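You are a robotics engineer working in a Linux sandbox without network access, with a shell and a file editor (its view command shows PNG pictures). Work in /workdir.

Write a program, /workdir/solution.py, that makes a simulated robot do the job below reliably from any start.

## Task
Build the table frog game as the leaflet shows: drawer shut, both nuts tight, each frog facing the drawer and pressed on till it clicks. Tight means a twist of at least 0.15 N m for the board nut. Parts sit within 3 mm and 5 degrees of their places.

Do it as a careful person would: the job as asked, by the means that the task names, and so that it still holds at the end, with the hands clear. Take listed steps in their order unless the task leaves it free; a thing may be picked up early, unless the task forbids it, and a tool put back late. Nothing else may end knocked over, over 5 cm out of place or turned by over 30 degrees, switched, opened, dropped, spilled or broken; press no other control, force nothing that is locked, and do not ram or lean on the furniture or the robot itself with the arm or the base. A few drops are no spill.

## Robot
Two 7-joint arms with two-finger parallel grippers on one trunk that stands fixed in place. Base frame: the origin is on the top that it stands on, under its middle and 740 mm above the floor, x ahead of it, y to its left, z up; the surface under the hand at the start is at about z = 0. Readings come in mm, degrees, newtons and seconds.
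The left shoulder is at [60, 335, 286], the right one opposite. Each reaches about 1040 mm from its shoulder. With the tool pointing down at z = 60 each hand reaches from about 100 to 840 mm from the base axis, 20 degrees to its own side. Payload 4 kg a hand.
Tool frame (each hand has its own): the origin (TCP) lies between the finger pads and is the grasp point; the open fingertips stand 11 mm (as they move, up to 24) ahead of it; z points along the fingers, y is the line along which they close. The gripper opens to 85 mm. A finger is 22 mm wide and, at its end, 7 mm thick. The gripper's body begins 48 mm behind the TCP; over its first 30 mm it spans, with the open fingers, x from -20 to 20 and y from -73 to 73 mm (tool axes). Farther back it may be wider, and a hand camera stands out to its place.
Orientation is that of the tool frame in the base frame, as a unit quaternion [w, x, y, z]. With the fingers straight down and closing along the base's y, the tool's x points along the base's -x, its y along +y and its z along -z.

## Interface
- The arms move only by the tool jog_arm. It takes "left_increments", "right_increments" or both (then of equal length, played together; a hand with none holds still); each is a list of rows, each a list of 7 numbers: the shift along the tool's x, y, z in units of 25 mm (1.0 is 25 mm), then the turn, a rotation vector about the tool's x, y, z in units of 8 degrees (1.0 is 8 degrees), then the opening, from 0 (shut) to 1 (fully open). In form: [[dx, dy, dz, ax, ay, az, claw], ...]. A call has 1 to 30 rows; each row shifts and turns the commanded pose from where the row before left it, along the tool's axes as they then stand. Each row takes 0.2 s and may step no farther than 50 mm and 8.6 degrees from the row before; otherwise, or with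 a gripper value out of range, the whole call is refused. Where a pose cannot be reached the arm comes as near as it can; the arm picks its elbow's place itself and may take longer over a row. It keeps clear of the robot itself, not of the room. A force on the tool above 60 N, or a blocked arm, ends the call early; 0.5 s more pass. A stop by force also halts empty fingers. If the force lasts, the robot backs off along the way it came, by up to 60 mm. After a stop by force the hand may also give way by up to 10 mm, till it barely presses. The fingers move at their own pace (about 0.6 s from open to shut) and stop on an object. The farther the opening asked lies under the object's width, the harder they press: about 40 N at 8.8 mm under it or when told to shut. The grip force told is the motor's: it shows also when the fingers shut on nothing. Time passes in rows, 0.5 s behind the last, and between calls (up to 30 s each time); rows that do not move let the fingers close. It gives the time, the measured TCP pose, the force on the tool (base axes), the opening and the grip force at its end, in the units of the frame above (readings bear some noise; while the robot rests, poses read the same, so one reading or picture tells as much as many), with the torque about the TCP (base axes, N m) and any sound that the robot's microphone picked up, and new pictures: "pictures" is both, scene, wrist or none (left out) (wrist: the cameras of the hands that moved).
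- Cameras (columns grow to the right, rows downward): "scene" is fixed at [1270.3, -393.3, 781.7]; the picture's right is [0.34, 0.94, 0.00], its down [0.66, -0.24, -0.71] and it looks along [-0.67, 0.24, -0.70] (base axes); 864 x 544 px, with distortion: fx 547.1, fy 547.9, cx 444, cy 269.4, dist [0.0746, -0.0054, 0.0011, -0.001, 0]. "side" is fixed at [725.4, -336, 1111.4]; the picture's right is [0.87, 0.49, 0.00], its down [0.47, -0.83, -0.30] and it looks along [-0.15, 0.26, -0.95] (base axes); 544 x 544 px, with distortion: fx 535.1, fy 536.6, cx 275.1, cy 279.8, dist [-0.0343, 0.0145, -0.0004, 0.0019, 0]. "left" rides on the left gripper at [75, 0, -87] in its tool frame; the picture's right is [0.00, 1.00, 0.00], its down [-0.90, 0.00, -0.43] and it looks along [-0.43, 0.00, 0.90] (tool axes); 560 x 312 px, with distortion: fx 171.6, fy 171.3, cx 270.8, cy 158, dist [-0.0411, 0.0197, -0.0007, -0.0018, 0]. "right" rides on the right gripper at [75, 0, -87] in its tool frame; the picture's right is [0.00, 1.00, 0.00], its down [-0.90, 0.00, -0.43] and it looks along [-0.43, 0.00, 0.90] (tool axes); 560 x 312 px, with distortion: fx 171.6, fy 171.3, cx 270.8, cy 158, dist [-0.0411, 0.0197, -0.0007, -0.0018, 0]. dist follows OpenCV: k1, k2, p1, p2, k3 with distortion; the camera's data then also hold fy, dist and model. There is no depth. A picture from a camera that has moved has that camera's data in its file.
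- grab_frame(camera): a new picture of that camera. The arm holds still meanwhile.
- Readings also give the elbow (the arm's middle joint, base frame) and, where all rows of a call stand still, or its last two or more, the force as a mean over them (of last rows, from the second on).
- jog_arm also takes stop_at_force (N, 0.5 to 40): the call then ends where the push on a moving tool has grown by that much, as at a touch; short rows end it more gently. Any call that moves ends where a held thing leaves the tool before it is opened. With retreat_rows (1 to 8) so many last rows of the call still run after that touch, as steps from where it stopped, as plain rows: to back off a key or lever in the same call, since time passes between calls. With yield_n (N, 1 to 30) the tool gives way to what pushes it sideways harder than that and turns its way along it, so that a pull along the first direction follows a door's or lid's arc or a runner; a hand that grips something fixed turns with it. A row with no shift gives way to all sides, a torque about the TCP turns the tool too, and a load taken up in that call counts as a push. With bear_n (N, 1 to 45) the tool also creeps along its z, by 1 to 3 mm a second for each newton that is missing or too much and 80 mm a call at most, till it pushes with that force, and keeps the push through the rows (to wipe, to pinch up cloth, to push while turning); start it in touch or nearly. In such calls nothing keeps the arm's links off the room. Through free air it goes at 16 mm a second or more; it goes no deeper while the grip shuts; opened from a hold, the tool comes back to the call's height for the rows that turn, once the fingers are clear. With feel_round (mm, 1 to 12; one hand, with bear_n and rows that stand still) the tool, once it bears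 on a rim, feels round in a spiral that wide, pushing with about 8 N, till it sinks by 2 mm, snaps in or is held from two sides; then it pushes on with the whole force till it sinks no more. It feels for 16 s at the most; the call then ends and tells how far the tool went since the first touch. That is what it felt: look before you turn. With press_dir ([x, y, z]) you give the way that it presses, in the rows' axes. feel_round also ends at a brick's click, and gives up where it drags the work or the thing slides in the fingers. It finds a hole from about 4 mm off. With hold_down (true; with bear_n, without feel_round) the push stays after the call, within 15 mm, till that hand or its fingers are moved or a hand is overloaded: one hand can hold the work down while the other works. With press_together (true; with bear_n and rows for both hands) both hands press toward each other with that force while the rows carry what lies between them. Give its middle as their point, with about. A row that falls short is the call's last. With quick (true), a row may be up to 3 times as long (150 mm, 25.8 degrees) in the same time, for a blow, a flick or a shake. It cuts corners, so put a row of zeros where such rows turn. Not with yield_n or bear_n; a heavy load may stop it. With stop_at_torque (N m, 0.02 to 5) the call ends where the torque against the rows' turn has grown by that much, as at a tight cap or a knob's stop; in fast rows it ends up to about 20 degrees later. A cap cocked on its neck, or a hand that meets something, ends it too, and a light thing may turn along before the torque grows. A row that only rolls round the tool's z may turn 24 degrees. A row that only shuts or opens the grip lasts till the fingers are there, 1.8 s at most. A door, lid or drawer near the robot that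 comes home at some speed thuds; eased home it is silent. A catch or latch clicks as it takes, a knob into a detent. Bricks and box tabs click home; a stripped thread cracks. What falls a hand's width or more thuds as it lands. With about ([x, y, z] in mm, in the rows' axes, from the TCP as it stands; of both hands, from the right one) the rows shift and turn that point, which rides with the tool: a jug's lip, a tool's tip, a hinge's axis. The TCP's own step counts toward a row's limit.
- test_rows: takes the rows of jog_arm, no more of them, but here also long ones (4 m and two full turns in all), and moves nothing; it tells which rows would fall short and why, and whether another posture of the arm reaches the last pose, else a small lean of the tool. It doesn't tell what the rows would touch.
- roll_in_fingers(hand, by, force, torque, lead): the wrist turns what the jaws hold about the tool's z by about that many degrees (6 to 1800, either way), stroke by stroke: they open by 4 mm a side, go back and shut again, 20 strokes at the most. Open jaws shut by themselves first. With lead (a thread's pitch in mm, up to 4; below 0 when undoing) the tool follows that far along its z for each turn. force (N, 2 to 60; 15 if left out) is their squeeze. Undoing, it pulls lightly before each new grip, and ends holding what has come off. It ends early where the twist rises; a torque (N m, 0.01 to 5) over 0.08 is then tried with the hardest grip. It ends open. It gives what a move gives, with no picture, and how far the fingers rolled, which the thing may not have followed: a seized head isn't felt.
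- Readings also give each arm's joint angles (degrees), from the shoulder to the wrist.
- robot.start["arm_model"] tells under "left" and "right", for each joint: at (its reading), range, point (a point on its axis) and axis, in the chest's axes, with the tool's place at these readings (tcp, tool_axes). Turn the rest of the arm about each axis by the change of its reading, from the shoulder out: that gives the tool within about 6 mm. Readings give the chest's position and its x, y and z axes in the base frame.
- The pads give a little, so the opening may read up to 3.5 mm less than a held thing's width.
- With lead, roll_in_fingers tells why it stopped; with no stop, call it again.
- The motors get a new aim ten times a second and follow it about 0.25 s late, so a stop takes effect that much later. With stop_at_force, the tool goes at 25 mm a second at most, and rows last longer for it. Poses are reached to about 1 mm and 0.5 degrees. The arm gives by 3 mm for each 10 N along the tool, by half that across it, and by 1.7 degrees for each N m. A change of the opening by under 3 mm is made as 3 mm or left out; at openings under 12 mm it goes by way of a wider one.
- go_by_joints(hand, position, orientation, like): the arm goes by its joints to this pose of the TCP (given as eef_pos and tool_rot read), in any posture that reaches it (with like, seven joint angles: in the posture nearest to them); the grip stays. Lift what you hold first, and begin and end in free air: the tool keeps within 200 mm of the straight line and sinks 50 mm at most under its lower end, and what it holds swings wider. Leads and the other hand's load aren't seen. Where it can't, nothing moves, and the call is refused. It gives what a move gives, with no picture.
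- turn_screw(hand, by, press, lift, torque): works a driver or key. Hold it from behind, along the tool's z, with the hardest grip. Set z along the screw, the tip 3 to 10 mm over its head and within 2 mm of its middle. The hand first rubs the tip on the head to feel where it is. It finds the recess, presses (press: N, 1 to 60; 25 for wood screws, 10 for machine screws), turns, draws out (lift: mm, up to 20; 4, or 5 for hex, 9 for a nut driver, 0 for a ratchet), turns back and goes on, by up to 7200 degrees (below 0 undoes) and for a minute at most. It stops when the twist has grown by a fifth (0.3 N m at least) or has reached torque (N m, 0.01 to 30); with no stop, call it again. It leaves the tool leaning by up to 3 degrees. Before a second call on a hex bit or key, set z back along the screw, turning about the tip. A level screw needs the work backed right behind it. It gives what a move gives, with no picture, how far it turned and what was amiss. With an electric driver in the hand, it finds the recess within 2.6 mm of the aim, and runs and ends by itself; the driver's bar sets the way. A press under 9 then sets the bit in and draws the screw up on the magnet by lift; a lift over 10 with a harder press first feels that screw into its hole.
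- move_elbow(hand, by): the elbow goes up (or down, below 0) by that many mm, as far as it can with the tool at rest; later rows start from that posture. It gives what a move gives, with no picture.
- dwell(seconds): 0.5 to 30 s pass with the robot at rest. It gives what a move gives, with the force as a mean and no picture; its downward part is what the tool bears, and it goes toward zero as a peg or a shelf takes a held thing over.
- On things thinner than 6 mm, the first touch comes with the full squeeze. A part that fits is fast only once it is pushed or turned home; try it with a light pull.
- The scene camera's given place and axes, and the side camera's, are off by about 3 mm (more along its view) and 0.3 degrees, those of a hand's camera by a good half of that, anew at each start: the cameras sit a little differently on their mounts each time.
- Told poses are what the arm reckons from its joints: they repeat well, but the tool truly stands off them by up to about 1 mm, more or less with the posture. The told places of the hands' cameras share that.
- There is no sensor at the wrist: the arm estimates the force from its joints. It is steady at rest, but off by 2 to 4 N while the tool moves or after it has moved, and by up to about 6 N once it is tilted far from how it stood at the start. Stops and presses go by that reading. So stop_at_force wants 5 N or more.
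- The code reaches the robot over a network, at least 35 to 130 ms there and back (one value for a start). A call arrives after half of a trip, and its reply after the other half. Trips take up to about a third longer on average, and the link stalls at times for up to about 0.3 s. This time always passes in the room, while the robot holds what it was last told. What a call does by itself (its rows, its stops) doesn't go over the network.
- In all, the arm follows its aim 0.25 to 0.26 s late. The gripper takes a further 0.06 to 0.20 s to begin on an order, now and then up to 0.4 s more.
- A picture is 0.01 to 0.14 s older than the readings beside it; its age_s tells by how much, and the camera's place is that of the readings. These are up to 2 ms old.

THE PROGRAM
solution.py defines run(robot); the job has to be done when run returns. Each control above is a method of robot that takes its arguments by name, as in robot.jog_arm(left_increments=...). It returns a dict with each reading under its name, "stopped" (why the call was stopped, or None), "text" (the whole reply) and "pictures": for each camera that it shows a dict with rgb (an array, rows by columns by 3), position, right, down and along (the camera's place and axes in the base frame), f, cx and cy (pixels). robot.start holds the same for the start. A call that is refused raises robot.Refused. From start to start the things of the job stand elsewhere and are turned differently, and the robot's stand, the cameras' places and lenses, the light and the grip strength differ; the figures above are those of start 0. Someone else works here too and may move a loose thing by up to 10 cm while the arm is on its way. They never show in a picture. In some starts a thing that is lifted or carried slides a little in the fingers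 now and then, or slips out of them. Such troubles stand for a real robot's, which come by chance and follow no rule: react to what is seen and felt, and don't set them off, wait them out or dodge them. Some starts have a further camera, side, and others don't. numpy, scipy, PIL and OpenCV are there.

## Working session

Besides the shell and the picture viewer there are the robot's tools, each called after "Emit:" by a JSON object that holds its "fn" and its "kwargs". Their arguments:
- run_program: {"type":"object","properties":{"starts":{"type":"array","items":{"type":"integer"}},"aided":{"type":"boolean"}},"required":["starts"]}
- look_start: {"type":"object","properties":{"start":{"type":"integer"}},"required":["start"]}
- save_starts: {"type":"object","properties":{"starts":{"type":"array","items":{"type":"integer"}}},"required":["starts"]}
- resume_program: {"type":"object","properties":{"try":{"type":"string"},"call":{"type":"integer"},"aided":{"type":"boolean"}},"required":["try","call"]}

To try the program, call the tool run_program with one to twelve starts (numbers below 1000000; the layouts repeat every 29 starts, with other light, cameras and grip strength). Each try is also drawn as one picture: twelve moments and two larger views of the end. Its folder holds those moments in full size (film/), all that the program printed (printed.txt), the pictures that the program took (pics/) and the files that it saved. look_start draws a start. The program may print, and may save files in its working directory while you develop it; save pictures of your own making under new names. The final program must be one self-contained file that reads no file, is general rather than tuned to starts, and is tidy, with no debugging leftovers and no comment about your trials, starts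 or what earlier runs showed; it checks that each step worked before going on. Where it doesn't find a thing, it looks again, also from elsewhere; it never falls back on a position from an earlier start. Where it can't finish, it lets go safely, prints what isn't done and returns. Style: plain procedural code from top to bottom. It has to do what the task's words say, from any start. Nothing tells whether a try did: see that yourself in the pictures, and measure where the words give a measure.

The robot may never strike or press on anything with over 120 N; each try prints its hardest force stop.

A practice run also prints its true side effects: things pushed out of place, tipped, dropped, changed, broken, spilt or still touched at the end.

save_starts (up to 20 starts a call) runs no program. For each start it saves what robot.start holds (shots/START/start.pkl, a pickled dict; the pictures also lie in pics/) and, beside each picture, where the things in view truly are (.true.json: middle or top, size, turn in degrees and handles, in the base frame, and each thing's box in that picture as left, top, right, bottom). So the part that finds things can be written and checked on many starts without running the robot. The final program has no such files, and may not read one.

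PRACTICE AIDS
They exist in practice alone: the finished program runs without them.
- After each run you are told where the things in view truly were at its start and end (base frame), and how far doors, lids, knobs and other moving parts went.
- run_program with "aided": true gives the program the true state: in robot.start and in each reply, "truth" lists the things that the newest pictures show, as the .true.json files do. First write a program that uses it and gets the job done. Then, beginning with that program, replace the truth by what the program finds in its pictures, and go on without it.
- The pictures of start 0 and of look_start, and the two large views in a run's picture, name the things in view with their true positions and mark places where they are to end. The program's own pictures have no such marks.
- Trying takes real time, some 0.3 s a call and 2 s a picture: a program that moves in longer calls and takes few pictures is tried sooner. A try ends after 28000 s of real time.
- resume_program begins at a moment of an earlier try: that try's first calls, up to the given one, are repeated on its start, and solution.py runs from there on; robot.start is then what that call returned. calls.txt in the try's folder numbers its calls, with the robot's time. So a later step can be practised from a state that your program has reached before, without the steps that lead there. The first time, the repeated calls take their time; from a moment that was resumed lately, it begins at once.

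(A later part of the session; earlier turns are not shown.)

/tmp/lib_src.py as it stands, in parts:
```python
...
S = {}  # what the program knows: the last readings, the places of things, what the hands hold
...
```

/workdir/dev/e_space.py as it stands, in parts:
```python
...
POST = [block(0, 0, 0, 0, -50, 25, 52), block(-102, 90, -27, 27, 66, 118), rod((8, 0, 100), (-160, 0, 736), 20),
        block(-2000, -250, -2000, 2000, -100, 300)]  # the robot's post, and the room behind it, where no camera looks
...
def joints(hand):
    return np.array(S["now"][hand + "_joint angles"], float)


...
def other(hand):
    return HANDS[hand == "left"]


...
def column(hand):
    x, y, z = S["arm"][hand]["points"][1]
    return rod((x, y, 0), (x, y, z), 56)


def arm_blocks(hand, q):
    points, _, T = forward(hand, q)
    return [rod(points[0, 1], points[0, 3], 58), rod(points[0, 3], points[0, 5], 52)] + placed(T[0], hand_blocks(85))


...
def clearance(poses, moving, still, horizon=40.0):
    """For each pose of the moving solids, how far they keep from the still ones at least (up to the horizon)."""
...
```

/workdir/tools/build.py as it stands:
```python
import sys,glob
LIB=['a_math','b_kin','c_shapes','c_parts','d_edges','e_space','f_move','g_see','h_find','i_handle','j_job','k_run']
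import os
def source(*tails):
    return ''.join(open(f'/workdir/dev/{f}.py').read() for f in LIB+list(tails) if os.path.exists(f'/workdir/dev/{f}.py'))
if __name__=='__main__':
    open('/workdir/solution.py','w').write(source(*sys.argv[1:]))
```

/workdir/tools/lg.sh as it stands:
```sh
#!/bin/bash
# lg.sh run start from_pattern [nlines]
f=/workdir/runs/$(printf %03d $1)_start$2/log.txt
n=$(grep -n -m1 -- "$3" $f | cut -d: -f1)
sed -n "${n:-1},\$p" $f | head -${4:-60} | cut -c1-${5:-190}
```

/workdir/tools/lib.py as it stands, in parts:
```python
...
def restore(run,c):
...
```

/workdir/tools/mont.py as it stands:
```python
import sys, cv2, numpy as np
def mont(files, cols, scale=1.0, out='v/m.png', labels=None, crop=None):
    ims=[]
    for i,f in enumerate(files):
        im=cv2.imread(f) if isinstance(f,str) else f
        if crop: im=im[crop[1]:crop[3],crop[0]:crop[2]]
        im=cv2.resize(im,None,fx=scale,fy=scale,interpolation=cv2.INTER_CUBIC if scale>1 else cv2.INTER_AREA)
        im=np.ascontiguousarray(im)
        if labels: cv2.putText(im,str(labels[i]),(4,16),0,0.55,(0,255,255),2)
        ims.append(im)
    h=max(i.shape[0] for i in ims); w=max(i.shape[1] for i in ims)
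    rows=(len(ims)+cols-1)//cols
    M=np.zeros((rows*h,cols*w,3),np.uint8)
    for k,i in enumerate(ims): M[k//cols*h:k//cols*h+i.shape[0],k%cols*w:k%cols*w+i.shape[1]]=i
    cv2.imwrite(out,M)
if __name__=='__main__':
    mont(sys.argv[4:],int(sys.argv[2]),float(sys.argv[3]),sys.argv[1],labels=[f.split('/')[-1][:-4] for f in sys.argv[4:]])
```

```bash
cd /workdir && grep -B12 -A16 -m1 "no way" runs/027_start18/log.txt | cut -c1-200; echo ......; tools/lg.sh 27 18 'DROPPING backboard' 130 165 | grep -v "witness\|locate cabinet 0.[6789]"
```

```text
 983.8 c313   rolled [0.42 -0.33 -2.74 | -0.19 1.18 -140.45] 38.0
 984.8 c315     <roll_in_fingers> {'hand': 'left', 'by': 1800, 'force': 20, 'torque': 0.25, 'lead': 1} fingers rolled: 303.0 / strokes: 5 / stopped: the twist at the wrist rose to the torque asked for
1031.0 c315   rolled [0.04 0.56 -0.73 | -0.27 0.04 -46.71] 36.0
1042.5 c321   locate cabinet 0.85 [0.76 0.77 -0.49 | 0.31 -0.08 -0.18]  2 ERR -0.1 1.5 -0.3 y-0.2 t0.2
1042.5 c321   locate nut 2 0.85 [-0.07 -0.11 0.20 | 0.54 0.00 -0.00]  2 ERR 0.8 0.9 0.8 y4.8 t0.5
1042.5 c321 == checkpoint nut 2 cpu 85 pics 98
1042.5 c321 fetch small frog 1 28 0 []
1042.5 c321 stopover small frog 1 [352.1 -101.7 8.0 | yaw -177.0 tilt 30.0]
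1042.5 c321 pick small frog 1 ('small frog 1', 'left', 74) 29 [343.6 -108.0 17.8 | yaw 128.0 tilt 77.7] [325.4 -107.9 30.7 | yaw 179.4 tilt 34.3]
1054.3 c326   locate small frog 1 0.78 [0.63 0.25 -0.08 | 0.34 -0.20 0.19] others 0.58 1 ERR -0.5 0.3 0.0 y1.1 t0.4
1060.3 c330   grasp [-0.13 0.10 0.43 | 0.27 -0.07 0.20] opening 31.6 of 32 43.9
1063.5 c333   held small frog 1 0.77 [0.09 0.21 -0.46 | 0.27 0.17 0.39] 1 ERR -1.2 -0.2 -0.1 y0.1 t0.3
1069.8 c335     REFUSED go_by_joints it found no way there; nothing moved {'position': array([ 345.5, -100. ,   99.2]), 'orientation': array([ 0. ,  0.9, -0.1,  0.3]), 'like': array([  77.3,   36.8,  
1075.4 c338   held small frog 1 0.77 [0.16 0.14 -0.47 | 0.05 -0.14 0.57] 1 ERR 0.2 0.5 0.8 y-0.4 t-0.1
1079.9 c340   set down small frog 1 [-0.27 0.20 0.46 | 0.08 0.24 -0.20] [0.3, 0.0, 2.3]
1083.0 c343   locate small frog 1 0.75 [6.94 -8.94 0.21 | 0.00 -0.02 -6.97] others 0.30 1 ERR 0.3 0.8 -0.3 y-0.2 t0.0
1083.0 c343 fetch small frog 1 28 26 ['48', '50', '52']
1083.0 c343 pick small frog 1 ('small frog 1', 'right', 0) 48 [345.2 -93.4 0.2 | yaw 175.8 tilt 0.0] [345.2 -93.4 26.3 | yaw 85.8 tilt 0.0]
1100.9 c349   locate small frog 1 0.73 [1.08 1.01 -0.02 | -0.03 0.02 -0.99] others 0.58 1 ERR -0.9 -0.1 -0.3 y-1.2 t0.0
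1106.8 c353   grasp [0.33 -0.52 -0.23 | -0.40 0.08 -0.09] opening 32.4 of 32 43.9
1109.8 c356   held small frog 1 0.75 [-0.24 0.32 -1.09 | 0.26 0.12 0.18] 1 ERR -1.0 0.3 0.8 y-1.4 t-0.6
1117.2 c359   held small frog 1 0.82 [-0.14 0.33 -1.07 | 0.44 -0.55 -0.86] 1 ERR -1.3 -0.2 0.9 y-0.3 t-0.1
1117.2 c359   locate cabinet 0.81 [-1.52 1.40 0.48 | 0.03 0.10 -0.14]  1 ERR -1.4 0.1 0.1 y-0.3 t0.1
1117.2 c359   locate board 0.87 [-0.09 -0.00 -0.10 | -0.09 -0.28 -0.06]  1 ERR -1.0 0.1 0.5 y-0.5 t0.1
1117.2 c359   aim [1.06 -0.08 51.32 | 0.79 -0.31 1.16]
1120.2 c361   held small frog 1 0.86 [0.44 0.30 -2.17 | 0.51 -0.47 -0.49] 1 ERR! -0.5 0.0 2.6 y-0.7 t0.2
1120.2 c361   locate cabinet 0.73 [0.22 0.12 -0.07 | 0.03 -0.01 0.09]  1 ERR -1.5 0.3 0.1 y-0.2 t0.1
1120.2 c361   locate board 0.82 [-0.02 -0.00 -0.14 | -0.18 0.06 -0.01]  1 ERR -1.1 0.3 0.3 y-0.4 t0.1
1120.2 c361   aim [-0.03 -1.29 1.31 | 0.06 0.13 -0.33]
......
1693.4 c655 DROPPING backboard [653.9 -71.5 76.0 | yaw -26.5 tilt 9.2]
1696.0 c657 TROUBLE dropped
1718.9 c665   locate holder 0.92 [0.04 0.15 0.55 | 0.07 0.02 -0.23]  2 ERR -0.3 -0.3 0.0 y0.3 t0.1
1734.7 c671   best backboard [('1.17 0.93', '[630.2 -24.3 3.1 | yaw -8.5 tilt 89.6]'), ('1.16 0.93', '[630.2 -24.3 3.2 | yaw -8.5 tilt 89.4]')] ERR -0.3 1.0 -0.4 y0.
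1769.6 c679   best backboard [('1.22 0.89', '[631.1 -23.6 4.3 | yaw 171.5 tilt 90.0]'), ('1.18 0.88', '[631.1 -23.6 4.2 | yaw -8.5 tilt 90.0]')] ERR 0.6 1.7 0.3 y-17
1769.6 c679 fetch backboard 11 0 []
1782.2 c683   locate backboard 0.94 [-0.06 0.32 0.07 | -0.12 0.05 0.03]  2 ERR 0.6 1.8 -0.2 y0.4 t0.1
1790.0 c687     <jog_arm> {'stop_at_force': 6} stopped in row 6 (left hand): touch
1791.8 c687 drag backboard [60. 40.  0.] 4 [631.1 -23.5 3.9 | yaw -8.6 tilt 89.9] [634.8 37.4 34.2 | yaw 0.3 tilt 14.7] [1.6, -0.2, -0.6]
1794.9 c688   dragged [696.2 75.1 34.2 | yaw 0.2 tilt 14.9] [-3.5, -2.9, 8.0]
1797.3 c689 TROUBLE the backboard had to be drawn into the open
1806.6 c694   locate backboard 0.87 [9.99 0.18 -0.23 | 0.55 -9.79 0.02]  2 ERR 0.5 0.8 0.3 y0.2 t-0.5
1806.6 c694 fetch backboard 11 0 []
1815.8 c697   locate backboard 0.70 [-0.14 -0.32 0.16 | -0.30 -0.01 -0.09]  2 ERR 0.4 0.9 0.3 y0.2 t-0.2
1815.8 c697 raise [700.8 15.0 0.0 | yaw 91.2 tilt 0.0] 128 right 50 50
1833.4 c703   at the edge [0.28 0.10 -5.81 | 0.01 -0.02 0.41] [0.0, 1.6, 3.2]
1844.8 c708     <jog_arm> {'stop_at_force': 6} stopped in row 10 (left hand): touch
1848.6 c709   at the edge [0.18 -0.94 -3.72 | -0.23 0.09 -0.00] [1.9, -0.6, -0.5]
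1852.8 c711   pinched [-26.59 -1.68 -6.03 | -0.05 -0.40 0.23] [0.3, 7.4, -2.0]
1854.6 c712   raised 15 [-3.70 0.23 0.49 | 0.16 0.00 -0.01] [0.3, 6.3, -2.2]
1856.4 c713   raised 30 [-5.65 0.41 1.66 | 0.00 -0.00 0.00] [0.2, 6.8, -0.3]
1858.7 c714   raised 45 [-5.50 1.08 2.36 | -0.09 -0.24 -0.16] [2.1, 6.1, 1.1]
1860.7 c715   raised 60 [-4.67 0.65 2.28 | -0.43 -0.09 -0.29] [4.2, 5.9, 4.8]
1860.7 c716     <jog_arm> {'bear_n': 9, 'press_dir': [-0.238756954385309, -0.010817395266302196, 0.9710191041850326], 'hold_down': True} stopped in row 6 (right hand
1862.5 c716   raised 75 [1.84 -0.84 1.07 | -0.38 -0.74 0.27] [0.8, -0.7, -0.3]
1864.3 c717   raised 90 [2.31 1.07 2.18 | -0.18 0.17 -0.23] [-3.1, 4.6, 5.0]
1870.8 c720 TROUBLE the backboard had to be stood up
1892.7 c727   locate backboard 0.82 [1.27 16.36 5.46 | -92.35 -0.99 -0.06]  2 ERR 0.9 0.7 -1.2 y-0.2 t2.4
1892.7 c727   locate backboard 0.89 [0.05 1.30 0.54 | 2.39 -0.11 0.60]  2 ERR 0.8 1.2 0.2 y-0.1 t-0.0
1892.7 c727 fetch backboard 11 0 []
1903.6 c731   locate backboard 0.92 [-0.26 -0.12 -0.14 | -0.03 0.15 0.04]  2 ERR 0.7 1.1 0.3 y-0.2 t-0.0
1903.6 c731 raise [701.8 19.1 0.0 | yaw 91.8 tilt 0.0] 128 right 50 50
1916.9 c736     <jog_arm> {'stop_at_force': 6} stopped in row 10 (right hand): touch
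1920.7 c737   at the edge [0.41 -0.37 -4.93 | 0.23 -0.18 0.39] [1.2, 1.9, 0.4]
1932.2 c742     <jog_arm> {'stop_at_force': 6} stopped in row 10 (left hand): touch
1936.0 c743   at the edge [-0.44 0.06 -3.42 | -0.26 0.17 0.01] [1.1, -0.5, -1.0]
1940.0 c745   pinched [-27.58 -1.48 -5.09 | -0.16 -0.24 0.33] [1.1, 6.4, -1.9]
1941.9 c746   raised 15 [-4.26 -0.18 0.69 | -0.16 -0.00 0.01] [1.7, 6.5, -2.0]
1943.7 c747   raised 30 [-5.42 -0.01 2.45 | -0.16 -0.00 0.01] [0.9, 6.7, -1.0]
1946.1 c748   raised 45 [-5.73 0.95 3.63 | 0.01 -0.00 0.16] [1.3, 6.5, 0.3]
1947.9 c749   raised 60 [-5.85 0.64 2.68 | -0.09 -0.24 -0.16] [0.5, 5.8, 3.5]
1947.9 c750     <jog_arm> {'bear_n': 9, 'press_dir': [-0.23331580882602004, -0.006946707880903975, 0.972376201169834], 'hold_down': True} stopped in row 6 (right han
1949.7 c750   raised 75 [0.72 -0.25 1.24 | -0.13 -0.66 0.25] [1.4, -1.0, -0.6]
1951.5 c751   raised 90 [2.93 1.40 2.59 | 0.00 -0.16 -0.00] [-0.9, 6.6, 8.5]
1958.2 c754 TROUBLE the backboard had to be stood up
1980.0 c761   locate backboard 0.91 [1.73 16.62 4.14 | -90.02 -0.34 -0.04]  2 ERR 0.2 1.1 0.1 y-0.0 t0.0
1980.0 c761   locate backboard 0.91 [0.04 -0.03 0.01 | 0.03 -0.01 0.19]  2 ERR 0.2 1.1 0.2 y0.0 t-0.0
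1980.0 c761 fetch backboard 11 0 []
1990.9 c765   locate backboard 0.70 [-0.21 -0.06 0.05 | -0.01 0.15 0.06]  2 ERR 0.1 1.2 0.2 y-0.1 t0.0
1990.9 c765 raise [703.2 22.2 0.0 | yaw 91.9 tilt 0.0] 128 right 50 50
2009.4 c772   at the edge [-0.30 -1.10 -5.79 | -0.12 -0.27 0.03] [1.5, 1.1, 2.5]
2024.1 c778   at the edge [-0.35 -1.26 -4.04 | -0.16 0.42 0.19] [-0.8, -0.6, 4.0]
2024.1 c779     <jog_arm> {'stop_at_force': 7} stopped in row 7 (left hand): touch
2027.7 c780   pinched [-23.75 -2.57 -6.63 | -0.19 -0.56 -0.05] [0.1, 6.1, -0.2]
2029.5 c781   raised 15 [-5.38 0.31 1.44 | -0.01 0.16 -0.16] [1.1, 6.1, -2.5]
2031.4 c782   raised 30 [-7.34 0.54 3.31 | 0.00 -0.00 0.00] [1.2, 5.6, -0.8]
2033.7 c783   raised 45 [-6.63 0.92 4.43 | -0.25 -0.08 -0.14] [2.8, 5.6, 1.4]
2036.0 c784   raised 60 [-5.40 1.53 3.18 | -0.40 -0.42 -0.05] [4.5, 5.7, 4.0]
2036.0 c785     <jog_arm> {'bear_n': 9, 'press_dir': [-0.23588067623858355, -0.009839495915536773, 0.9717322115157843], 'hold_down': True} stopped in row 2 (right ha
2037.0 c785   raised 75 [24.74 1.52 10.22 | -0.41 -0.57 -0.13] [0.7, -1.1, 1.1]
2038.8 c786   raised 90 [-0.38 -0.33 27.05 | -0.25 0.24 0.02] [1.2, 0.1, -0.6]
2045.3 c789 TROUBLE the backboard had to be stood up
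2067.0 c796   locate backboard 0.93 [2.26 -4.82 4.41 | -90.11 -0.64 0.18]  2 ERR 0.3 1.7 0.3 y0.4 t0.1
2067.0 c796   locate backboard 0.94 [0.07 0.09 0.01 | 0.09 -0.02 0.21]  2 ERR 0.3 1.7 0.3 y0.4 t0.0
2067.0 c796 fetch backboard 11 0 []
2077.9 c800   locate backboard 0.81 [0.67 4.57 -0.89 | -0.05 -0.02 -0.03]  2 ERR! 1.0 0.8 -4.3 y0.4 t0.1
2077.9 c800 raise [706.7 6.9 0.0 | yaw 92.4 tilt 0.0] 128 right 50 50
2091.3 c805     <jog_arm> {'stop_at_force': 6} stopped in row 10 (right hand): touch
2095.1 c806   at the edge [0.51 0.05 -5.16 | 0.26 -0.34 -0.38] [1.2, 1.3, -0.6]
2106.7 c811     <jog_arm> {'stop_at_force': 6} stopped in row 10 (left hand): touch
2110.4 c812   at the edge [0.76 0.01 -4.01 | 0.12 0.01 0.10] [2.1, -2.6, -1.8]
2110.4 c813     <jog_arm> {'stop_at_force': 7} stopped in row 9 (left hand): touch
2115.0 c814   pinched [-29.55 -0.39 -6.21 | 0.10 -0.48 0.02] [-0.2, 5.1, -1.1]
2116.8 c815   raised 15 [-5.44 0.41 0.44 | -0.08 0.08 0.01] [2.8, 5.5, -2.5]
2118.6 c816   raised 30 [-6.33 0.15 3.27 | -0.16 -0.00 0.01] [2.5, 6.5, -1.7]
2121.1 c817   raised 45 [-5.65 1.67 1.16 | -0.40 -0.09 0.03] [2.6, 7.0, 2.7]
2122.9 c818   raised 60 [-3.14 0.78 3.45 | -0.24 -0.42 -0.06] [3.3, 6.7, 2.4]
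2124.8 c819   raised 75 [-6.22 -0.41 1.07 | -0.30 -0.49 0.19] [4.4, 2.9, 8.1]
2126.6 c820   raised 90 [3.45 -0.18 2.01 | 0.13 0.33 -0.33] [0.9, 7.6, 7.0]
2128.2 c822     <jog_arm> {} left hand out of reach, approached as far as the arm can: row 6 (row 6: joint 4 at its end (1 is at the shoulder); short by 9.0 mm and 0
2133.1 c823 TROUBLE the backboard had to be stood up
2160.5 c833   locate backboard 0.87 [-0.35 18.03 7.20 | -93.71 1.05 -0.15]  2 ERR -0.6 0.2 -0.9 y-0.4 t3.7
2160.5 c833   locate backboard 0.91 [-0.29 2.88 0.55 | 3.77 0.10 -0.44]  2 ERR -0.8 0.7 0.4 y-0.4 t-0.1
2160.5 c833 fetch backboard 11 0 []
2183.1 c839   locate backboard 0.70 [1.03 0.23 0.90 | 0.10 -0.17 -0.12]  2 ERR 0.0 1.6 0.2 y-0.3 t-0.2
2183.1 c839 raise [707.0 10.6 0.0 | yaw 91.7 tilt 0.0] 128 right 50 50
2204.4 c845   at the edge [-0.51 0.27 -5.06 | 0.07 -0.33 0.43] [0.6, 1.4, 2.1]
2219.4 c851   at the edge [0.50 -0.25 -5.23 | -0.11 -0.15 -0.01] [-0.9, 0.0, 4.4]
2219.4 c852     <jog_arm> {'stop_at_force': 7} stopped in row 6 (left hand): touch
2222.8 c853   pinched [-23.99 -2.34 -5.91 | -0.10 -0.48 0.23] [0.8, 4.3, -2.0]
2224.6 c854   raised 15 [-3.58 -0.04 1.88 | -0.01 0.17 -0.08] [0.8, 5.7, -2.8]
2226.4 c855   raised 30 [-6.80 0.48 2.13 | -0.09 0.09 -0.07] [0.1, 7.5, -0.9]
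2228.3 c856   raised 45 [-6.58 0.39 3.22 | -0.24 -0.08 0.02] [0.6, 8.2, 0.8]
2230.6 c857   raised 60 [-3.96 0.60 3.78 | -0.31 -0.33 0.18] [2.1, 5.6, 3.7]
2230.6 c858     <jog_arm> {'bear_n': 9, 'press_dir': [-0.23603315230283303, -0.00752636261323312, 0.9717158560401292], 'hold_down': True} stopped in row 6 (right han
2232.4 c858   raised 75 [-0.16 -0.78 1.98 | -0.22 -0.57 0.18] [1.1, -0.4, -1.6]
2234.2 c859   raised 90 [1.73 0.81 2.57 | -0.16 -0.16 0.01] [-2.5, 2.4, 8.1]
2241.2 c862 TROUBLE the backboard had to be stood up
2264.6 c869   locate backboard 0.80 [0.26 7.49 -0.47 | 0.04 -0.04 0.59]  2 ERR 1.3 1.1 -0.5 y0.3 t0.1
2264.6 c869 fetch backboard 11 5 ['24', '31', '37']
2264.6 c869 pick backboard ('backboard', 'left', 1) 24 [707.3 8.1 -0.5 | yaw 2.3 tilt 0.1] [673.2 6.7 119.5 | yaw -177.7 tilt 15.0]
2268.1 c872   locate backboard 0.99 [-0.04 -0.24 0.16 | -0.02 -0.06 0.02]  1 ERR 1.2 0.9 -0.3 y0.3 t0.1
2273.6 c876   grasp [-0.03 -0.26 0.05 | 0.25 0.15 0.22] opening 8.0 of 8 43.6
2276.6 c879   held backboard 0.99 [-0.13 0.07 1.21 | 0.08 0.09 0.19] 1 ERR 1.2 0.9 -2.2 y-0.2 t0.3
2297.2 c884   watch True [-0.46 222.66 133.10 | 124.60 -0.05 0.01]
2297.2 c886   held backboard 0.85 [0.05 0.17 -1.92 | 0.39 -0.10 0.42] 2 ERR 1.1 0.6 0.8 y-0.5 t0.5
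2297.2 c886   aim [1.03 -0.13 52.39 | -0.34 -0.16 -0.47]
2300.6 c889   held backboard 0.90 [-0.23 -0.11 -0.36 | -0.09 0.36 0.48] 2 ERR 1.0 1.7 -1.2 y0.1 t0.7
2300.6 c889   aim [-0.99 0.67 -1.39 | 0.45 0.67 0.14]
2302.4 c891     <jog_arm> {'stop_at_force': 7} stopped in row 6 (left hand): touch
2304.5 c891   slid [0.10 0.01 1.24 | 0.05 -0.06 0.01] [-1.2, -0.4, 1.0]
2304.5 c893   held backboard 0.86 [-0.30 0.32 -0.17 | 0.34 0.78 0.37] 2 ERR 0.4 0.7 -1.4 y-0.1 t-0.4
2304.5 c893   inserted [-0.51 -0.63 0.50 | -0.43 0.43 -0.08] [-1.2, -0.4, 1.0]
2307.7 c897   locate backboard 0.66 [0.10 -0.10 -0.01 | -0.12 -0.14 0.08]  2 ERR 0.4 1.4 -0.7 y0.0 t0.4
2307.7 c897   left backboard [0.10 -0.10 -0.01 | -0.12 -0.14 0.08]
2307.7 c897 == checkpoint backboard cpu 147 pics 205
2360.3 c912   locate drawer 0.91 [0.20 -0.52 0.06 | -0.32 -0.10 -0.23]  4 ERR -0.8 1.1 -0.8 y-0.5 t0.4
2360.3 c912   check drawer [0.62 -1.32 -0.71 | -0.46 -0.04 -0.46]
```

```bash
cd /workdir && sed -n '172,240p' runs/027_start17/log.txt | cut -c1-230 | uniq -c -w 30; grep -n -A3 -B6 "no way\|no free" runs/027_start18/log.txt | cut -c1-200 | head -30
```

```text
      1  615.0 c264   witness 0.82 [-0.02 0.94 -1.92 | 0.00 0.02 0.01]
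      1  615.0 c264   held drawer 0.90 [0.51 0.50 1.09 | 0.31 -0.27 -0.04] 2 ERR -0.7 0.4 -0.6 y-0.4 t-0.9
      1  615.0 c264   locate cabinet 0.88 [-0.09 0.48 -0.06 | -0.02 -0.02 0.06]  2 ERR 0.2 -0.5 0.3 y-0.3 t0.2
      1  615.0 c264   slid [0.01 0.70 0.07 | -0.04 -0.05 -0.07] [0.8, -0.6, -2.5]
      1  618.1 c267   locate cabinet 0.86 [0.05 1.11 -0.37 | 0.12 0.00 0.08]  1 ERR 0.5 0.5 -0.0 y-0.2 t0.2
      1  618.1 c268   witness 0.92 [0.10 1.08 -0.68 | -0.09 -0.02 0.16]
      1  618.1 c268   locate cabinet 0.89 [0.00 -0.01 0.00 | -0.01 -0.00 0.00]  2 ERR 0.5 0.5 -0.0 y-0.2 t0.2
      1  618.1 c268   locate drawer 0.86 [0.52 0.06 -0.24 | 0.07 0.10 0.01]  2 ERR -0.8 0.2 -0.4 y-0.2 t0.3
      1  618.1 c268   left drawer [0.52 -35.24 -0.24 | 0.07 0.10 0.01]
      4  618.1 c268   no way [ 78.7  60.7  55.9  57.9 -47.4  80.7 -18.3] [-26.    -6.01   0.75  89.6    0.08  96.41  -3.25]
      1  618.1 c268 TROUBLE no free way for the left arm
      4  618.1 c268   no way [ 78.7  60.7  55.9  57.9 -47.4  80.7 -18.3] [-26.    -6.01   0.75  89.6    0.08  96.41  -3.25]
      1  618.1 c268 TROUBLE no free way for the left arm
      4  618.1 c268   no way [ 78.7  60.7  55.9  57.9 -47.4  80.7 -18.3] [-26.    -6.01   0.75  89.6    0.08  96.41  -3.25]
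      1  618.1 c268 TROUBLE no free way for the left arm
      4  618.1 c268   no way [ 78.7  60.7  55.9  57.9 -47.4  80.7 -18.3] [-26.    -6.01   0.75  89.6    0.08  96.41  -3.25]
      1  618.1 c268 TROUBLE no free way for the left arm
      4  618.1 c268   no way [ 78.7  60.7  55.9  57.9 -47.4  80.7 -18.3] [-26.    -6.01   0.75  89.6    0.08  96.41  -3.25]
      1  618.1 c268 TROUBLE no free way for the left arm
      4  618.1 c268   no way [ 78.7  60.7  55.9  57.9 -47.4  80.7 -18.3] [-26.    -6.01   0.75  89.6    0.08  96.41  -3.25]
      1  618.1 c268 TROUBLE no free way for the left arm
      1  618.1 c268   no way [ 78.7  60.7  55.9  57.9 -47.4  80.7 -18.3] [-26.    -6.01   0.75  89.6    0.08  96.41  -3.25]
      2  618.1 c268     REFUSED go_by_joints it found no way there; nothing moved {'position': array([325.2, -51.5,  78.1]), 'orientation': array([-0. ,  1. ,  0. , -0.1]), 'like': array([ 85.4,  52. ,  57.9,  95.9, -48.9,  68.4, -14.4])}
      1  651.1 c270     REFUSED go_by_joints it found no way there; nothing moved {'position': array([325.2, -51.5,  78.1]), 'orientation': array([-0. ,  1. ,  0. , -0.1]), 'like': array([ 85.4,  52. ,  57.9,  95.9, -48.9,  68.4, -14.4])}
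      1  652.4 c271     REFUSED go_by_joints it found no way there; nothing moved {'position': array([325.2, -51.5,  78.1]), 'orientation': array([-0. ,  1. ,  0. , -0.1]), 'like': array([ 85.4,  52. ,  57.9,  95.9, -48.9,  68.4, -14.4])}
      2  654.1 c272     REFUSED go_by_joints it found no way there; nothing moved {'position': array([325.2, -51.5,  78.1]), 'orientation': array([-0. ,  1. ,  0. , -0.1]), 'like': array([ 85.4,  52. ,  57.9,  95.9, -48.9,  68.4, -14.4])}
      1  655.4 c273     REFUSED go_by_joints it found no way there; nothing moved {'position': array([325.2, -51.5,  78.1]), 'orientation': array([-0. ,  1. ,  0. , -0.1]), 'like': array([ 85.4,  52. ,  57.9,  95.9, -48.9,  68.4, -14.4])}
      1  655.4 c274     <jog_arm> {'stop_at_force': 20} stopped in row 3 (left hand): touch
      1  657.0 c274 TROUBLE stopped in row 3 (left hand): the force on the tool changed by as much as was asked; the commanded pose now lies on the row's line, as far along as the tool got
      1  657.0 c274   no way [ 83.4  49.5  53.   94.5 -45.   66.2 -17.9] [-26.    -6.01   0.75  89.6    0.08  96.41  -3.25]
      1  657.0 c274   back out -0.42397362163217167 (np.int64(0), np.int64(10)) 30.0
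      1  685.4 c282     <jog_arm> {'stop_at_force': 8} stopped in row 13 (right hand): touch
      1  688.8 c282   pushed [1.78 -1.31 0.94 | 0.33 0.07 -0.38] [-1.2, -1.9, -0.7]
      1  699.8 c288   locate cabinet 0.89 [-0.07 1.41 0.08 | 0.10 -0.15 0.03]  2 ERR 0.7 1.8 0.1 y-0.2 t0.2
      1  699.8 c288   locate drawer 0.90 [-0.11 0.16 0.03 | -0.41 -0.36 0.08]  2 ERR 0.7 0.8 -0.0 y-0.1 t0.4
      1  699.8 c288 == checkpoint drawer cpu 300 pics 94
      1  699.8 c288 fetch divider 1 52 32 ['40', '45', '55']
      1  699.8 c288 pick divider 1 ('divider 1', 'right', 13) 40 [626.6 -179.4 9.8 | yaw -4.3 tilt 0.0] [626.6 -179.4 48.2 | yaw -4.3 tilt 0.0]
      1  707.1 c292   locate holder 0.83 [-2.21 0.06 0.49 | -0.01 -0.03 -0.06]  1 ERR 0.2 0.7 0.2 y-0.4 t0.1
      1  707.1 c292   locate divider 1 1.00 [0.10 -0.21 -0.34 | -0.43 -0.37 -0.01]  1 ERR 0.3 0.8 -0.6 y-0.4 t0.6
      1  712.2 c296   grasp [0.30 -0.35 -0.19 | 0.05 0.29 0.07] opening 5.9 of 6 47.1
      1  715.5 c299   held divider 1 0.92 [-0.82 -0.13 -2.04 | -0.58 -1.01 0.52] 1 ERR -0.0 1.0 0.5 y-1.0 t1.1
      1  729.1 c303   off the way [ 76.1   6.6  -7.7  83.4  24.1  80.9 110. ] [ 83.05  13.37   0.07 109.68  30.15  50.89  94.62]
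      1  731.4 c304   watch True [-3.40 251.05 193.44 | 130.18 -0.52 1.35]
      1  731.4 c305   locate cabinet 0.88 [0.11 -0.51 -0.26 | -0.17 0.04 0.01]  1 ERR 0.7 1.4 -0.2 y-0.2 t0.1
      1  731.4 c306   witness 0.82 [0.08 -1.06 -1.22 | -0.00 -0.05 -0.09]
      1  731.4 c306   held divider 1 0.89 [-0.91 0.24 -2.33 | 0.18 -0.54 0.15] 2 ERR 0.2 0.6 1.0 y-0.3 t-0.2
      1  731.4 c306   locate cabinet 0.85 [0.02 -0.01 -0.03 | -0.01 -0.02 -0.01]  2 ERR 0.7 1.4 -0.2 y-0.2 t0.1
      1  731.4 c306   locate drawer 0.77 [-0.06 0.02 -0.38 | 0.28 0.69 -0.19]  2 ERR 0.8 0.3 -0.6 y-0.3 t0.4
225-1042.5 c321 fetch small frog 1 28 0 []
226-1042.5 c321 stopover small frog 1 [352.1 -101.7 8.0 | yaw -177.0 tilt 30.0]
227-1042.5 c321 pick small frog 1 ('small frog 1', 'left', 74) 29 [343.6 -108.0 17.8 | yaw 128.0 tilt 77.7] [325.4 -107.9 30.7 | yaw 179.4 tilt 34.3]
228-1054.3 c326   locate small frog 1 0.78 [0.63 0.25 -0.08 | 0.34 -0.20 0.19] others 0.58 1 ERR -0.5 0.3 0.0 y1.1 t0.4
229-1060.3 c330   grasp [-0.13 0.10 0.43 | 0.27 -0.07 0.20] opening 31.6 of 32 43.9
230-1063.5 c333   held small frog 1 0.77 [0.09 0.21 -0.46 | 0.27 0.17 0.39] 1 ERR -1.2 -0.2 -0.1 y0.1 t0.3
231:1069.8 c335     REFUSED go_by_joints it found no way there; nothing moved {'position': array([ 345.5, -100. ,   99.2]), 'orientation': array([ 0. ,  0.9, -0.1,  0.3]), 'like': array([  77.3,   36.
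232-1075.4 c338   held small frog 1 0.77 [0.16 0.14 -0.47 | 0.05 -0.14 0.57] 1 ERR 0.2 0.5 0.8 y-0.4 t-0.1
233-1079.9 c340   set down small frog 1 [-0.27 0.20 0.46 | 0.08 0.24 -0.20] [0.3, 0.0, 2.3]
234-1083.0 c343   locate small frog 1 0.75 [6.94 -8.94 0.21 | 0.00 -0.02 -6.97] others 0.30 1 ERR 0.3 0.8 -0.3 y-0.2 t0.0
--
347-1452.5 c516 fetch wheel 14 4 ['38', '63', '69']
348-1452.5 c516 pick wheel ('wheel', 'left', 2) 38 [129.2 -235.1 -0.1 | yaw 118.5 tilt 0.0] [131.6 -233.8 25.1 | yaw 28.5 tilt 15.0]
349-1468.6 c521   locate wheel 0.77 [-0.52 -0.60 0.34 | 0.01 -0.01 -0.98]  1 ERR 1.0 -0.3 -0.1 y-0.5 t0.0
350-1474.6 c525   grasp [0.22 0.39 -0.13 | 0.15 0.25 -0.18] opening 58.0 of 58 44.0
351-1475.8 c526 DROPPING wheel [129.5 -236.0 15.1 | yaw 117.6 tilt 0.3]
352-1478.2 c528 TROUBLE dropped
353:1499.1 c535     REFUSED go_by_joints it found no way there; nothing moved {'position': array([ 111. , -267.7,  288.1]), 'orientation': array([-0.1, -0.5,  0.9, -0. ]), 'like': array([81.8, 35.5, -
354:1499.1 c535     REFUSED go_by_joints it found no way there; nothing moved {'position': array([ 106.3, -271.2,  414.2]), 'orientation': array([-0.2, -0.5,  0.9, -0.1]), 'like': array([75.3, 28.7, -
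355:1500.3 c536     REFUSED go_by_joints it found no way there; nothing moved {'position': array([ 106.3, -271.2,  414.2]), 'orientation': array([-0.2, -0.5,  0.9, -0.1]), 'like': array([75.3, 28.7, -
356:1501.5 c537     REFUSED go_by_joints it found no way there; nothing moved {'position': array([ 106.3, -271.2,  414.2]), 'orientation': array([-0.2, -0.5,  0.9, -0.1]), 'like': array([75.3, 28.7, -
357:1502.5 c538     REFUSED go_by_joints it found no way there; nothing moved {'position': array([ 106.3, -271.2,  414.2]), 'orientation': array([-0.2, -0.5,  0.9, -0.1]), 'like': array([75.3, 28.7, -
358-1502.5 c539     <jog_arm> {'stop_at_force': 20} left hand out of reach, approached as far as the arm can: row 1 (row 1: the arm would meet the other arm; short by 6.0 mm and 1.0 degrees)
359:1503.5 c539     REFUSED go_by_joints it found no way there; nothing moved {'position': array([ 111. , -267.7,  288.1]), 'orientation': array([-0.1, -0.5,  0.9, -0. ]), 'like': array([81.8, 35.5, -
360:1503.5 c539     REFUSED go_by_joints it found no way there; nothing moved {'position': array([ 107.9, -273. ,  358.1]), 'orientation': array([-0.1, -0.5,  0.9, -0.1]), 'like': array([77.1, 31.8, -
361:1503.5 c539     REFUSED go_by_joints it found no way there; nothing moved {'position': array([ 106.6, -272.1,  394.1]), 'orientation': array([-0.1, -0.5,  0.9, -0.1]), 'like': array([74.8, 29.9, -
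362:1503.5 c539     REFUSED go_by_joints it found no way there; nothing moved {'position': array([ 106. , -270.8,  412.3]), 'orientation': array([-0.2, -0.5,  0.9, -0.1]), 'like': array([ 73.7,  29. ,
363-1503.5 c540     <jog_arm> {'stop_at_force': 20} left hand out of reach, approached as far as the arm can: row 1 (row 1: the arm would meet the other arm; short by 7.0 mm and 1.0 degrees)
364:1504.8 c540     REFUSED go_by_joints it found no way there; nothing moved {'position': array([ 106.6, -272.1,  394.1]), 'orientation': array([-0.1, -0.5,  0.9, -0.1]), 'like': array([74.8, 29.9, -
365-1504.8 c541     <jog_arm> {'stop_at_force': 20} left hand out of reach, approached as far as the arm can: row 1 (row 1: the arm would meet the other arm; short by 13.0 mm and 1.0 degrees)
```

```bash
cd /workdir && sed -n '366,420p' runs/027_start18/log.txt | grep -v REFUSED | cut -c1-230 | head -30; grep -h "would meet" runs/02[3-7]*/log.txt | sed 's/.*the arm would meet \([a-z ]*\).*/\1/' | sort | uniq -c; grep -c "would meet" runs/02[3-7]*/log.txt | grep -v ":0"; sed -n '536,542p' runs/027_start18/calls.txt; cat dev/b_kin.py | sed -n 1,93p
```

```text
1505.7 c542     <jog_arm> {'stop_at_force': 20} left hand out of reach, approached as far as the arm can: row 1 (row 1: the arm would meet the other arm; short by 13.0 mm and 1.0 degrees)
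1506.8 c543     <jog_arm> {'stop_at_force': 20} left hand out of reach, approached as far as the arm can: row 1 (row 1: the arm would meet the other arm; short by 13.0 mm and 1.0 degrees)
1507.7 c544     <jog_arm> {'stop_at_force': 20} left hand out of reach, approached as far as the arm can: row 1 (row 1: the arm would meet the other arm; short by 13.0 mm and 1.0 degrees)
1508.9 c545     <jog_arm> {'stop_at_force': 20} left hand out of reach, approached as far as the arm can: row 1 (row 1: the arm would meet the other arm; short by 13.0 mm and 1.0 degrees)
1509.8 c546     <jog_arm> {'stop_at_force': 20} left hand out of reach, approached as far as the arm can: row 1 (row 1: the arm would meet the other arm; short by 13.0 mm and 1.0 degrees)
1510.9 c547     <jog_arm> {'stop_at_force': 20} left hand out of reach, approached as far as the arm can: row 1 (row 1: the arm would meet the other arm; short by 16.0 mm and 1.0 degrees)
1511.8 c547   off the way [ 72.5  28.1 -11.5  51.8  -8.1  82.1  42. ] [81.77 35.47 -0.05 61.02 -6.33 75.71 39.34]
1511.8 c548     <jog_arm> {'stop_at_force': 20} left hand out of reach, approached as far as the arm can: row 1 (row 1: the arm would meet the other arm; short by 3.0 mm and 0.0 degrees)
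1513.3 c549     <jog_arm> {'stop_at_force': 20} left hand out of reach, approached as far as the arm can: row 1 (row 1: the arm would meet the other arm; short by 7.0 mm and 1.0 degrees)
1514.2 c550     <jog_arm> {'stop_at_force': 20} left hand out of reach, approached as far as the arm can: row 1 (row 1: the arm would meet the other arm; short by 7.0 mm and 1.0 degrees)
1515.3 c551     <jog_arm> {'stop_at_force': 20} left hand out of reach, approached as far as the arm can: row 1 (row 1: the arm would meet the other arm; short by 13.0 mm and 1.0 degrees)
1516.2 c552     <jog_arm> {'stop_at_force': 20} left hand out of reach, approached as far as the arm can: row 1 (row 1: the arm would meet the other arm; short by 7.0 mm and 1.0 degrees)
1517.4 c553     <jog_arm> {'stop_at_force': 20} left hand out of reach, approached as far as the arm can: row 1 (row 1: the arm would meet the other arm; short by 13.0 mm and 1.0 degrees)
1518.3 c554     <jog_arm> {'stop_at_force': 20} left hand out of reach, approached as far as the arm can: row 1 (row 1: the arm would meet the other arm; short by 13.0 mm and 1.0 degrees)
1519.4 c555     <jog_arm> {'stop_at_force': 20} left hand out of reach, approached as far as the arm can: row 1 (row 1: the arm would meet the other arm; short by 13.0 mm and 1.0 degrees)
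1520.3 c556     <jog_arm> {'stop_at_force': 20} left hand out of reach, approached as far as the arm can: row 1 (row 1: the arm would meet the other arm; short by 7.0 mm and 1.0 degrees)
1521.7 c557     <jog_arm> {'stop_at_force': 20} left hand out of reach, approached as far as the arm can: row 1 (row 1: the arm would meet the other arm; short by 13.0 mm and 1.0 degrees)
1522.6 c558     <jog_arm> {'stop_at_force': 20} left hand out of reach, approached as far as the arm can: row 1 (row 1: the arm would meet the other arm; short by 13.0 mm and 1.0 degrees)
1523.7 c559     <jog_arm> {'stop_at_force': 20} left hand out of reach, approached as far as the arm can: row 1 (row 1: the arm would meet the other arm; short by 13.0 mm and 1.0 degrees)
     58 the other arm
     11 the robot
runs/025_start13/log.txt:11
runs/027_start17/log.txt:1
runs/027_start18/log.txt:57
536 1500.3 s go_by_joints
537 1501.5 s go_by_joints
538 1502.5 s go_by_joints
539 1503.5 s jog_arm
540 1504.8 s jog_arm
541 1505.7 s jog_arm
542 1506.8 s jog_arm


# ---------------------------------------------------------------- the arms

def read_arm(model, chest):
    """Joint points and axes of an arm at zero angles, in the base frame."""
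    points = np.array(model["point"] + [model["tcp"]], float)
    axes = unit(model["axis"] + model["tool_axes"])
    for i, angle in enumerate(model["at"]):
        R = turn(axes[i], -angle)[:3, :3]
        points[i + 1:] = (points[i + 1:] - points[i]) @ R.T + points[i]
        axes[i + 1:] = axes[i + 1:] @ R.T
    return {"points": points + chest, "axes": np.round(axes[:7]), "tool": np.round(axes[7:]).T,
            "range": np.array(model["range"], float)}


def spin(axis, radians):
    K = np.cross(np.eye(3), axis)
    return np.eye(3) + np.sin(radians)[:, None, None] * K + (1 - np.cos(radians))[:, None, None] * (K @ K)


def forward(hand, Q):
    """For each row of joint angles: the joints' points, their axes and the tool's pose."""
    arm = S["arm"][hand]
    Q = np.radians(np.atleast_2d(Q))
    R = np.tile(np.eye(3), (len(Q), 1, 1))
    points, axes = [np.tile(arm["points"][0], (len(Q), 1))], []
    for i in range(7):
        axes.append(R @ arm["axes"][i])
        R = R @ spin(arm["axes"][i], Q[:, i])
        points.append(points[-1] + R @ (arm["points"][i + 1] - arm["points"][i]))
    T = np.tile(np.eye(4), (len(Q), 1, 1))
    T[:, :3, :3], T[:, :3, 3] = R @ arm["tool"], points[-1]
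    return np.stack(points, 1), np.stack(axes, 1), T


def follow(hand, Q, T, rounds=4):
    """Moves each row of joint angles, by as little as will do, to its tool pose; tells which arrived."""
    Q = np.array(np.atleast_2d(Q), float)
    for i in range(rounds + 1):
        points, axes, now = forward(hand, Q)
        miss = np.concatenate([(T[..., :3, 3] - now[:, :3, 3]) / 300, Rotation.from_matrix(
            T[..., :3, :3] @ now[:, :3, :3].transpose(0, 2, 1)).as_rotvec()], 1)
        if i < rounds:
            J = np.concatenate([np.cross(axes, points[:, 7:] - points[:, :7]) / 300, axes], 2)
            step = J @ np.linalg.solve(J.transpose(0, 2, 1) @ J + 1e-4 * np.eye(6), miss[..., None])
            Q += np.clip(np.degrees(step[..., 0]), -25, 25)
    return Q, np.linalg.norm(miss, axis=1) < 0.003


def joint_room(hand, Q):
    """Degrees left to the nearest joint limit; a stretched elbow counts as a limit."""
    low, high = S["arm"][hand]["range"].T
    return np.minimum(Q - low - [0, 0, 0, 6, 0, 0, 0], high - Q).min(-1)


def zyz(R, flip):
    first = np.arctan2(flip * R[:, 1, 2], flip * R[:, 0, 2])
    last = np.arctan2(flip * R[:, 2, 1], -flip * R[:, 2, 0])
    return np.degrees(np.stack([first, flip * np.arccos(np.clip(R[:, 2, 2], -1, 1)), last], 1))


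def postures(hand, poses, swivels=(0, -15, 15, -30, 30, -50, 50, -70, 70)):
    """Postures that reach the tool poses, as the poses' indices and the joint angles."""
    arm = S["arm"][hand]
    poses = np.reshape(poses, (-1, 4, 4))
    shoulder = arm["points"][1]
    upper, fore, tool = np.diff(arm["points"][[1, 3, 5, 7], 2])
    reach = poses[:, :3, 3] - tool * poses[:, :3, 2] - shoulder
    far = np.linalg.norm(reach, axis=1)
    index = np.repeat(np.flatnonzero((far < upper + fore - 1) & (far > 230)), len(swivels))
    if not len(index):
        return index, np.zeros((0, 7))
    swivel = np.radians(np.resize(swivels, len(index)))[:, None]
    reach, far = reach[index], far[index, None]
    n = reach / far
    u = unit(UP - n * n[:, 2:])
    along = (far ** 2 + upper ** 2 - fore ** 2) / (2 * far)
    elbow = along * n + np.sqrt(upper ** 2 - along ** 2) * (np.cos(swivel) * u + np.sin(swivel) * np.cross(n, u))
    z1, z2 = unit(elbow), unit(reach - elbow)
    y = unit(np.cross(z1, z2))
    bend = np.degrees(np.arccos(np.sum(z1 * z2, 1)))[:, None]
    wrist = np.stack([np.cross(y, z2), y, z2], 1) @ poses[index, :3, :3] @ arm["tool"].T
    Q = np.concatenate([np.hstack([zyz(np.stack([np.cross(y, z1), y, z1], 2), a), bend, zyz(wrist, b)])
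                        for a in (1, -1) for b in (1, -1)]) * arm["axes"].sum(1)
    index = np.tile(index, 4)
    keep = joint_room(hand, Q) > 0
    if not keep.any():
        return index[keep], Q[keep]
    index = index[keep]
    Q, arrived = follow(hand, Q[keep], poses[index], 3)
    keep = arrived & (joint_room(hand, Q) > 2)
    return index[keep], Q[keep]
```

```bash
cd /workdir && grep -h "would meet the robot" runs/025_start13/log.txt | cut -c1-260 | head -3; grep -B6 -m1 "would meet the robot" runs/025_start13/log.txt | cut -c1-330;  sed -n '421,450p' runs/027_start18/log.txt | grep -v "REFUSED\|would meet" | cut -c1-200 | head; grep -A12 "^def hand_blocks" dev/*.py | cut -d- -f2- | cut -c1-200; cat > /tmp/c1.py <<'EOF'
exec(open('/workdir/tools/lib.py').read())
def parts(hand):
    a=arm_blocks(hand,joints(hand)); b=arm_blocks(other(hand),joints(other(hand)))
    for n,m in (('upper',a[:1]),('fore',a[1:2]),('hand',a[2:])):
        print(n,['%s %.0f'%(k,clearance(np.eye(4),m,s,200.)[0]) for k,s in (('col',[column(other(hand))]),('upper',b[:1]),('fore',b[1:2]),('hand',b[2:]),('post',POST))])
restore('27_17',237); print(joints('left'),joints('right')); parts('left')
restore('27_17',210); parts('left')
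restore('27_17',264); parts('left')
restore('27_18',534); print(joints('right')); S['now']['left_joint angles']=[72.5,28.1,-11.5,51.8,-8.1,82.1,42.]; parts('left')
EOF
python3 /tmp/c1.py
```

```text
2006.1 c688     <jog_arm> {'stop_at_force': 20} left hand out of reach, approached as far as the arm can: row 3 (row 3: the arm would meet the robot's body; short by 4.0 mm and 1.0 degrees)
2008.2 c689     <jog_arm> {'stop_at_force': 20} left hand out of reach, approached as far as the arm can: row 1 (row 1: the arm would meet the robot's body; short by 4.0 mm and 1.0 degrees)
2009.7 c690     <jog_arm> {'stop_at_force': 20} left hand out of reach, approached as far as the arm can: row 1 (row 1: the arm would meet the robot's body; short by 8.0 mm and 1.0 degrees)
1985.5 c680     <jog_arm> {} heard: thud
2001.7 c684     REFUSED go_by_joints it found no way there; nothing moved {'position': array([-293.8, -189.5,  711.1]), 'orientation': array([ 0.4,  0.8, -0.2, -0.3]), 'like': array([ 80.7,  20. , -56.3,  46.6,   0.2,  58.7, -92.3])} from [  56.    21.9  -69.2   44.6   -0.2   77.5 -113.6]
2001.7 c684     REFUSED go_by_joints it found no way there; nothing moved {'position': array([-209.9, -198. ,  689.2]), 'orientation': array([ 0.4,  0.9, -0.1, -0.3]), 'like': array([  68.3,   20.9,  -62.7,   45.6,    0. ,   68.1, -102.9])} from [  56.    21.9  -69.2   44.6   -0.2   77.5 -113.6]
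2003.2 c685     REFUSED go_by_joints it found no way there; nothing moved {'position': array([-209.9, -198. ,  689.2]), 'orientation': array([ 0.4,  0.9, -0.1, -0.3]), 'like': array([  68.3,   20.9,  -62.7,   45.6,    0. ,   68.1, -102.9])} from [  62.7   21.   -63.8   45.1   -2.    72.9 -107.5]
2004.3 c686     REFUSED go_by_joints it found no way there; nothing moved {'position': array([-209.9, -198. ,  689.2]), 'orientation': array([ 0.4,  0.9, -0.1, -0.3]), 'like': array([  68.3,   20.9,  -62.7,   45.6,    0. ,   68.1, -102.9])} from [  65.5   21.1  -63.6   45.3   -0.6   70.5 -105.4]
2006.1 c687     REFUSED go_by_joints it found no way there; nothing moved {'position': array([-209.9, -198. ,  689.2]), 'orientation': array([ 0.4,  0.9, -0.1, -0.3]), 'like': array([  68.3,   20.9,  -62.7,   45.6,    0. ,   68.1, -102.9])} from [  66.6   21.   -63.6   45.8   -0.1   69.  -104.2]
2006.1 c688     <jog_arm> {'stop_at_force': 20} left hand out of reach, approached as far as the arm can: row 3 (row 3: the arm would meet the robot's body; short by 4.0 mm and 1.0 degrees)
1528.7 c563   off the way [ 72.5  28.1 -11.5  51.8  -8.1  82.1  42. ] [81.77 35.47 -0.05 61.02 -6.33 75.71 39.34]
dev/c_shapes.py:def hand_blocks(opening):
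    """The hand in the tool's frame: fingers, palm, body, the boxes on both sides of it and the wrist."""
    return finger_blocks(opening) + [
        block(-20, 20, -28, 28, -100, -48), rod((0, 0, -125), (0, 0, -310), 42), block(-52, -30, -21, 21, -124, -81),
        block(30, 94, -15, 15, -120, -84), block(30, 82, -45, 45, -175, -138)]


UNKNOWN, GREY, WHITE, RED, BROWN, WOOD, BRASS, GREEN, BLUE, PAPER, PRINT = range(11)
EVIDENCE = np.array([  # for a colour that is expected (row), what it counts when this one is seen (column)
    # unknown grey white red brown wood brass green blue
    [0, 0, 0, 0, 0, 0, 0, 0, 0],
    [0, 0, 0, 0, 0, 0, 0, 0, 0],
    [0, -0.4, 1, -0.3, -0.3, -0.3, -0.3, -0.3, -0.3],
[ 61.7  65.9  -0.5  41.9   0.6  72.7 -46.6] [57.2 45.3 19.9 62.6 -0.1 94.8 34.5]
upper ['col 200', 'upper 25', 'fore 0', 'hand 123', 'post 189']
fore ['col 200', 'upper 24', 'fore 6', 'hand 115', 'post 200']
hand ['col 200', 'upper 154', 'fore 200', 'hand 191', 'post 200']
upper ['col 200', 'upper 24', 'fore 2', 'hand 126', 'post 188']
fore ['col 200', 'upper 22', 'fore 7', 'hand 118', 'post 200']
hand ['col 200', 'upper 151', 'fore 200', 'hand 193', 'post 200']
upper ['col 200', 'upper 0', 'fore 27', 'hand 200', 'post 136']
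fore ['col 200', 'upper -15', 'fore 24', 'hand 126', 'post 171']
hand ['col 200', 'upper 153', 'fore 187', 'hand 130', 'post 200']
[-21.9  -6.2   4.3  89.7   0.4  96.4  -3.9]
upper ['col 200', 'upper 200', 'fore 200', 'hand 200', 'post 200']
fore ['col 200', 'upper 104', 'fore 99', 'hand 200', 'post 200']
hand ['col 102', 'upper -24', 'fore 61', 'hand 146', 'post 200']
```

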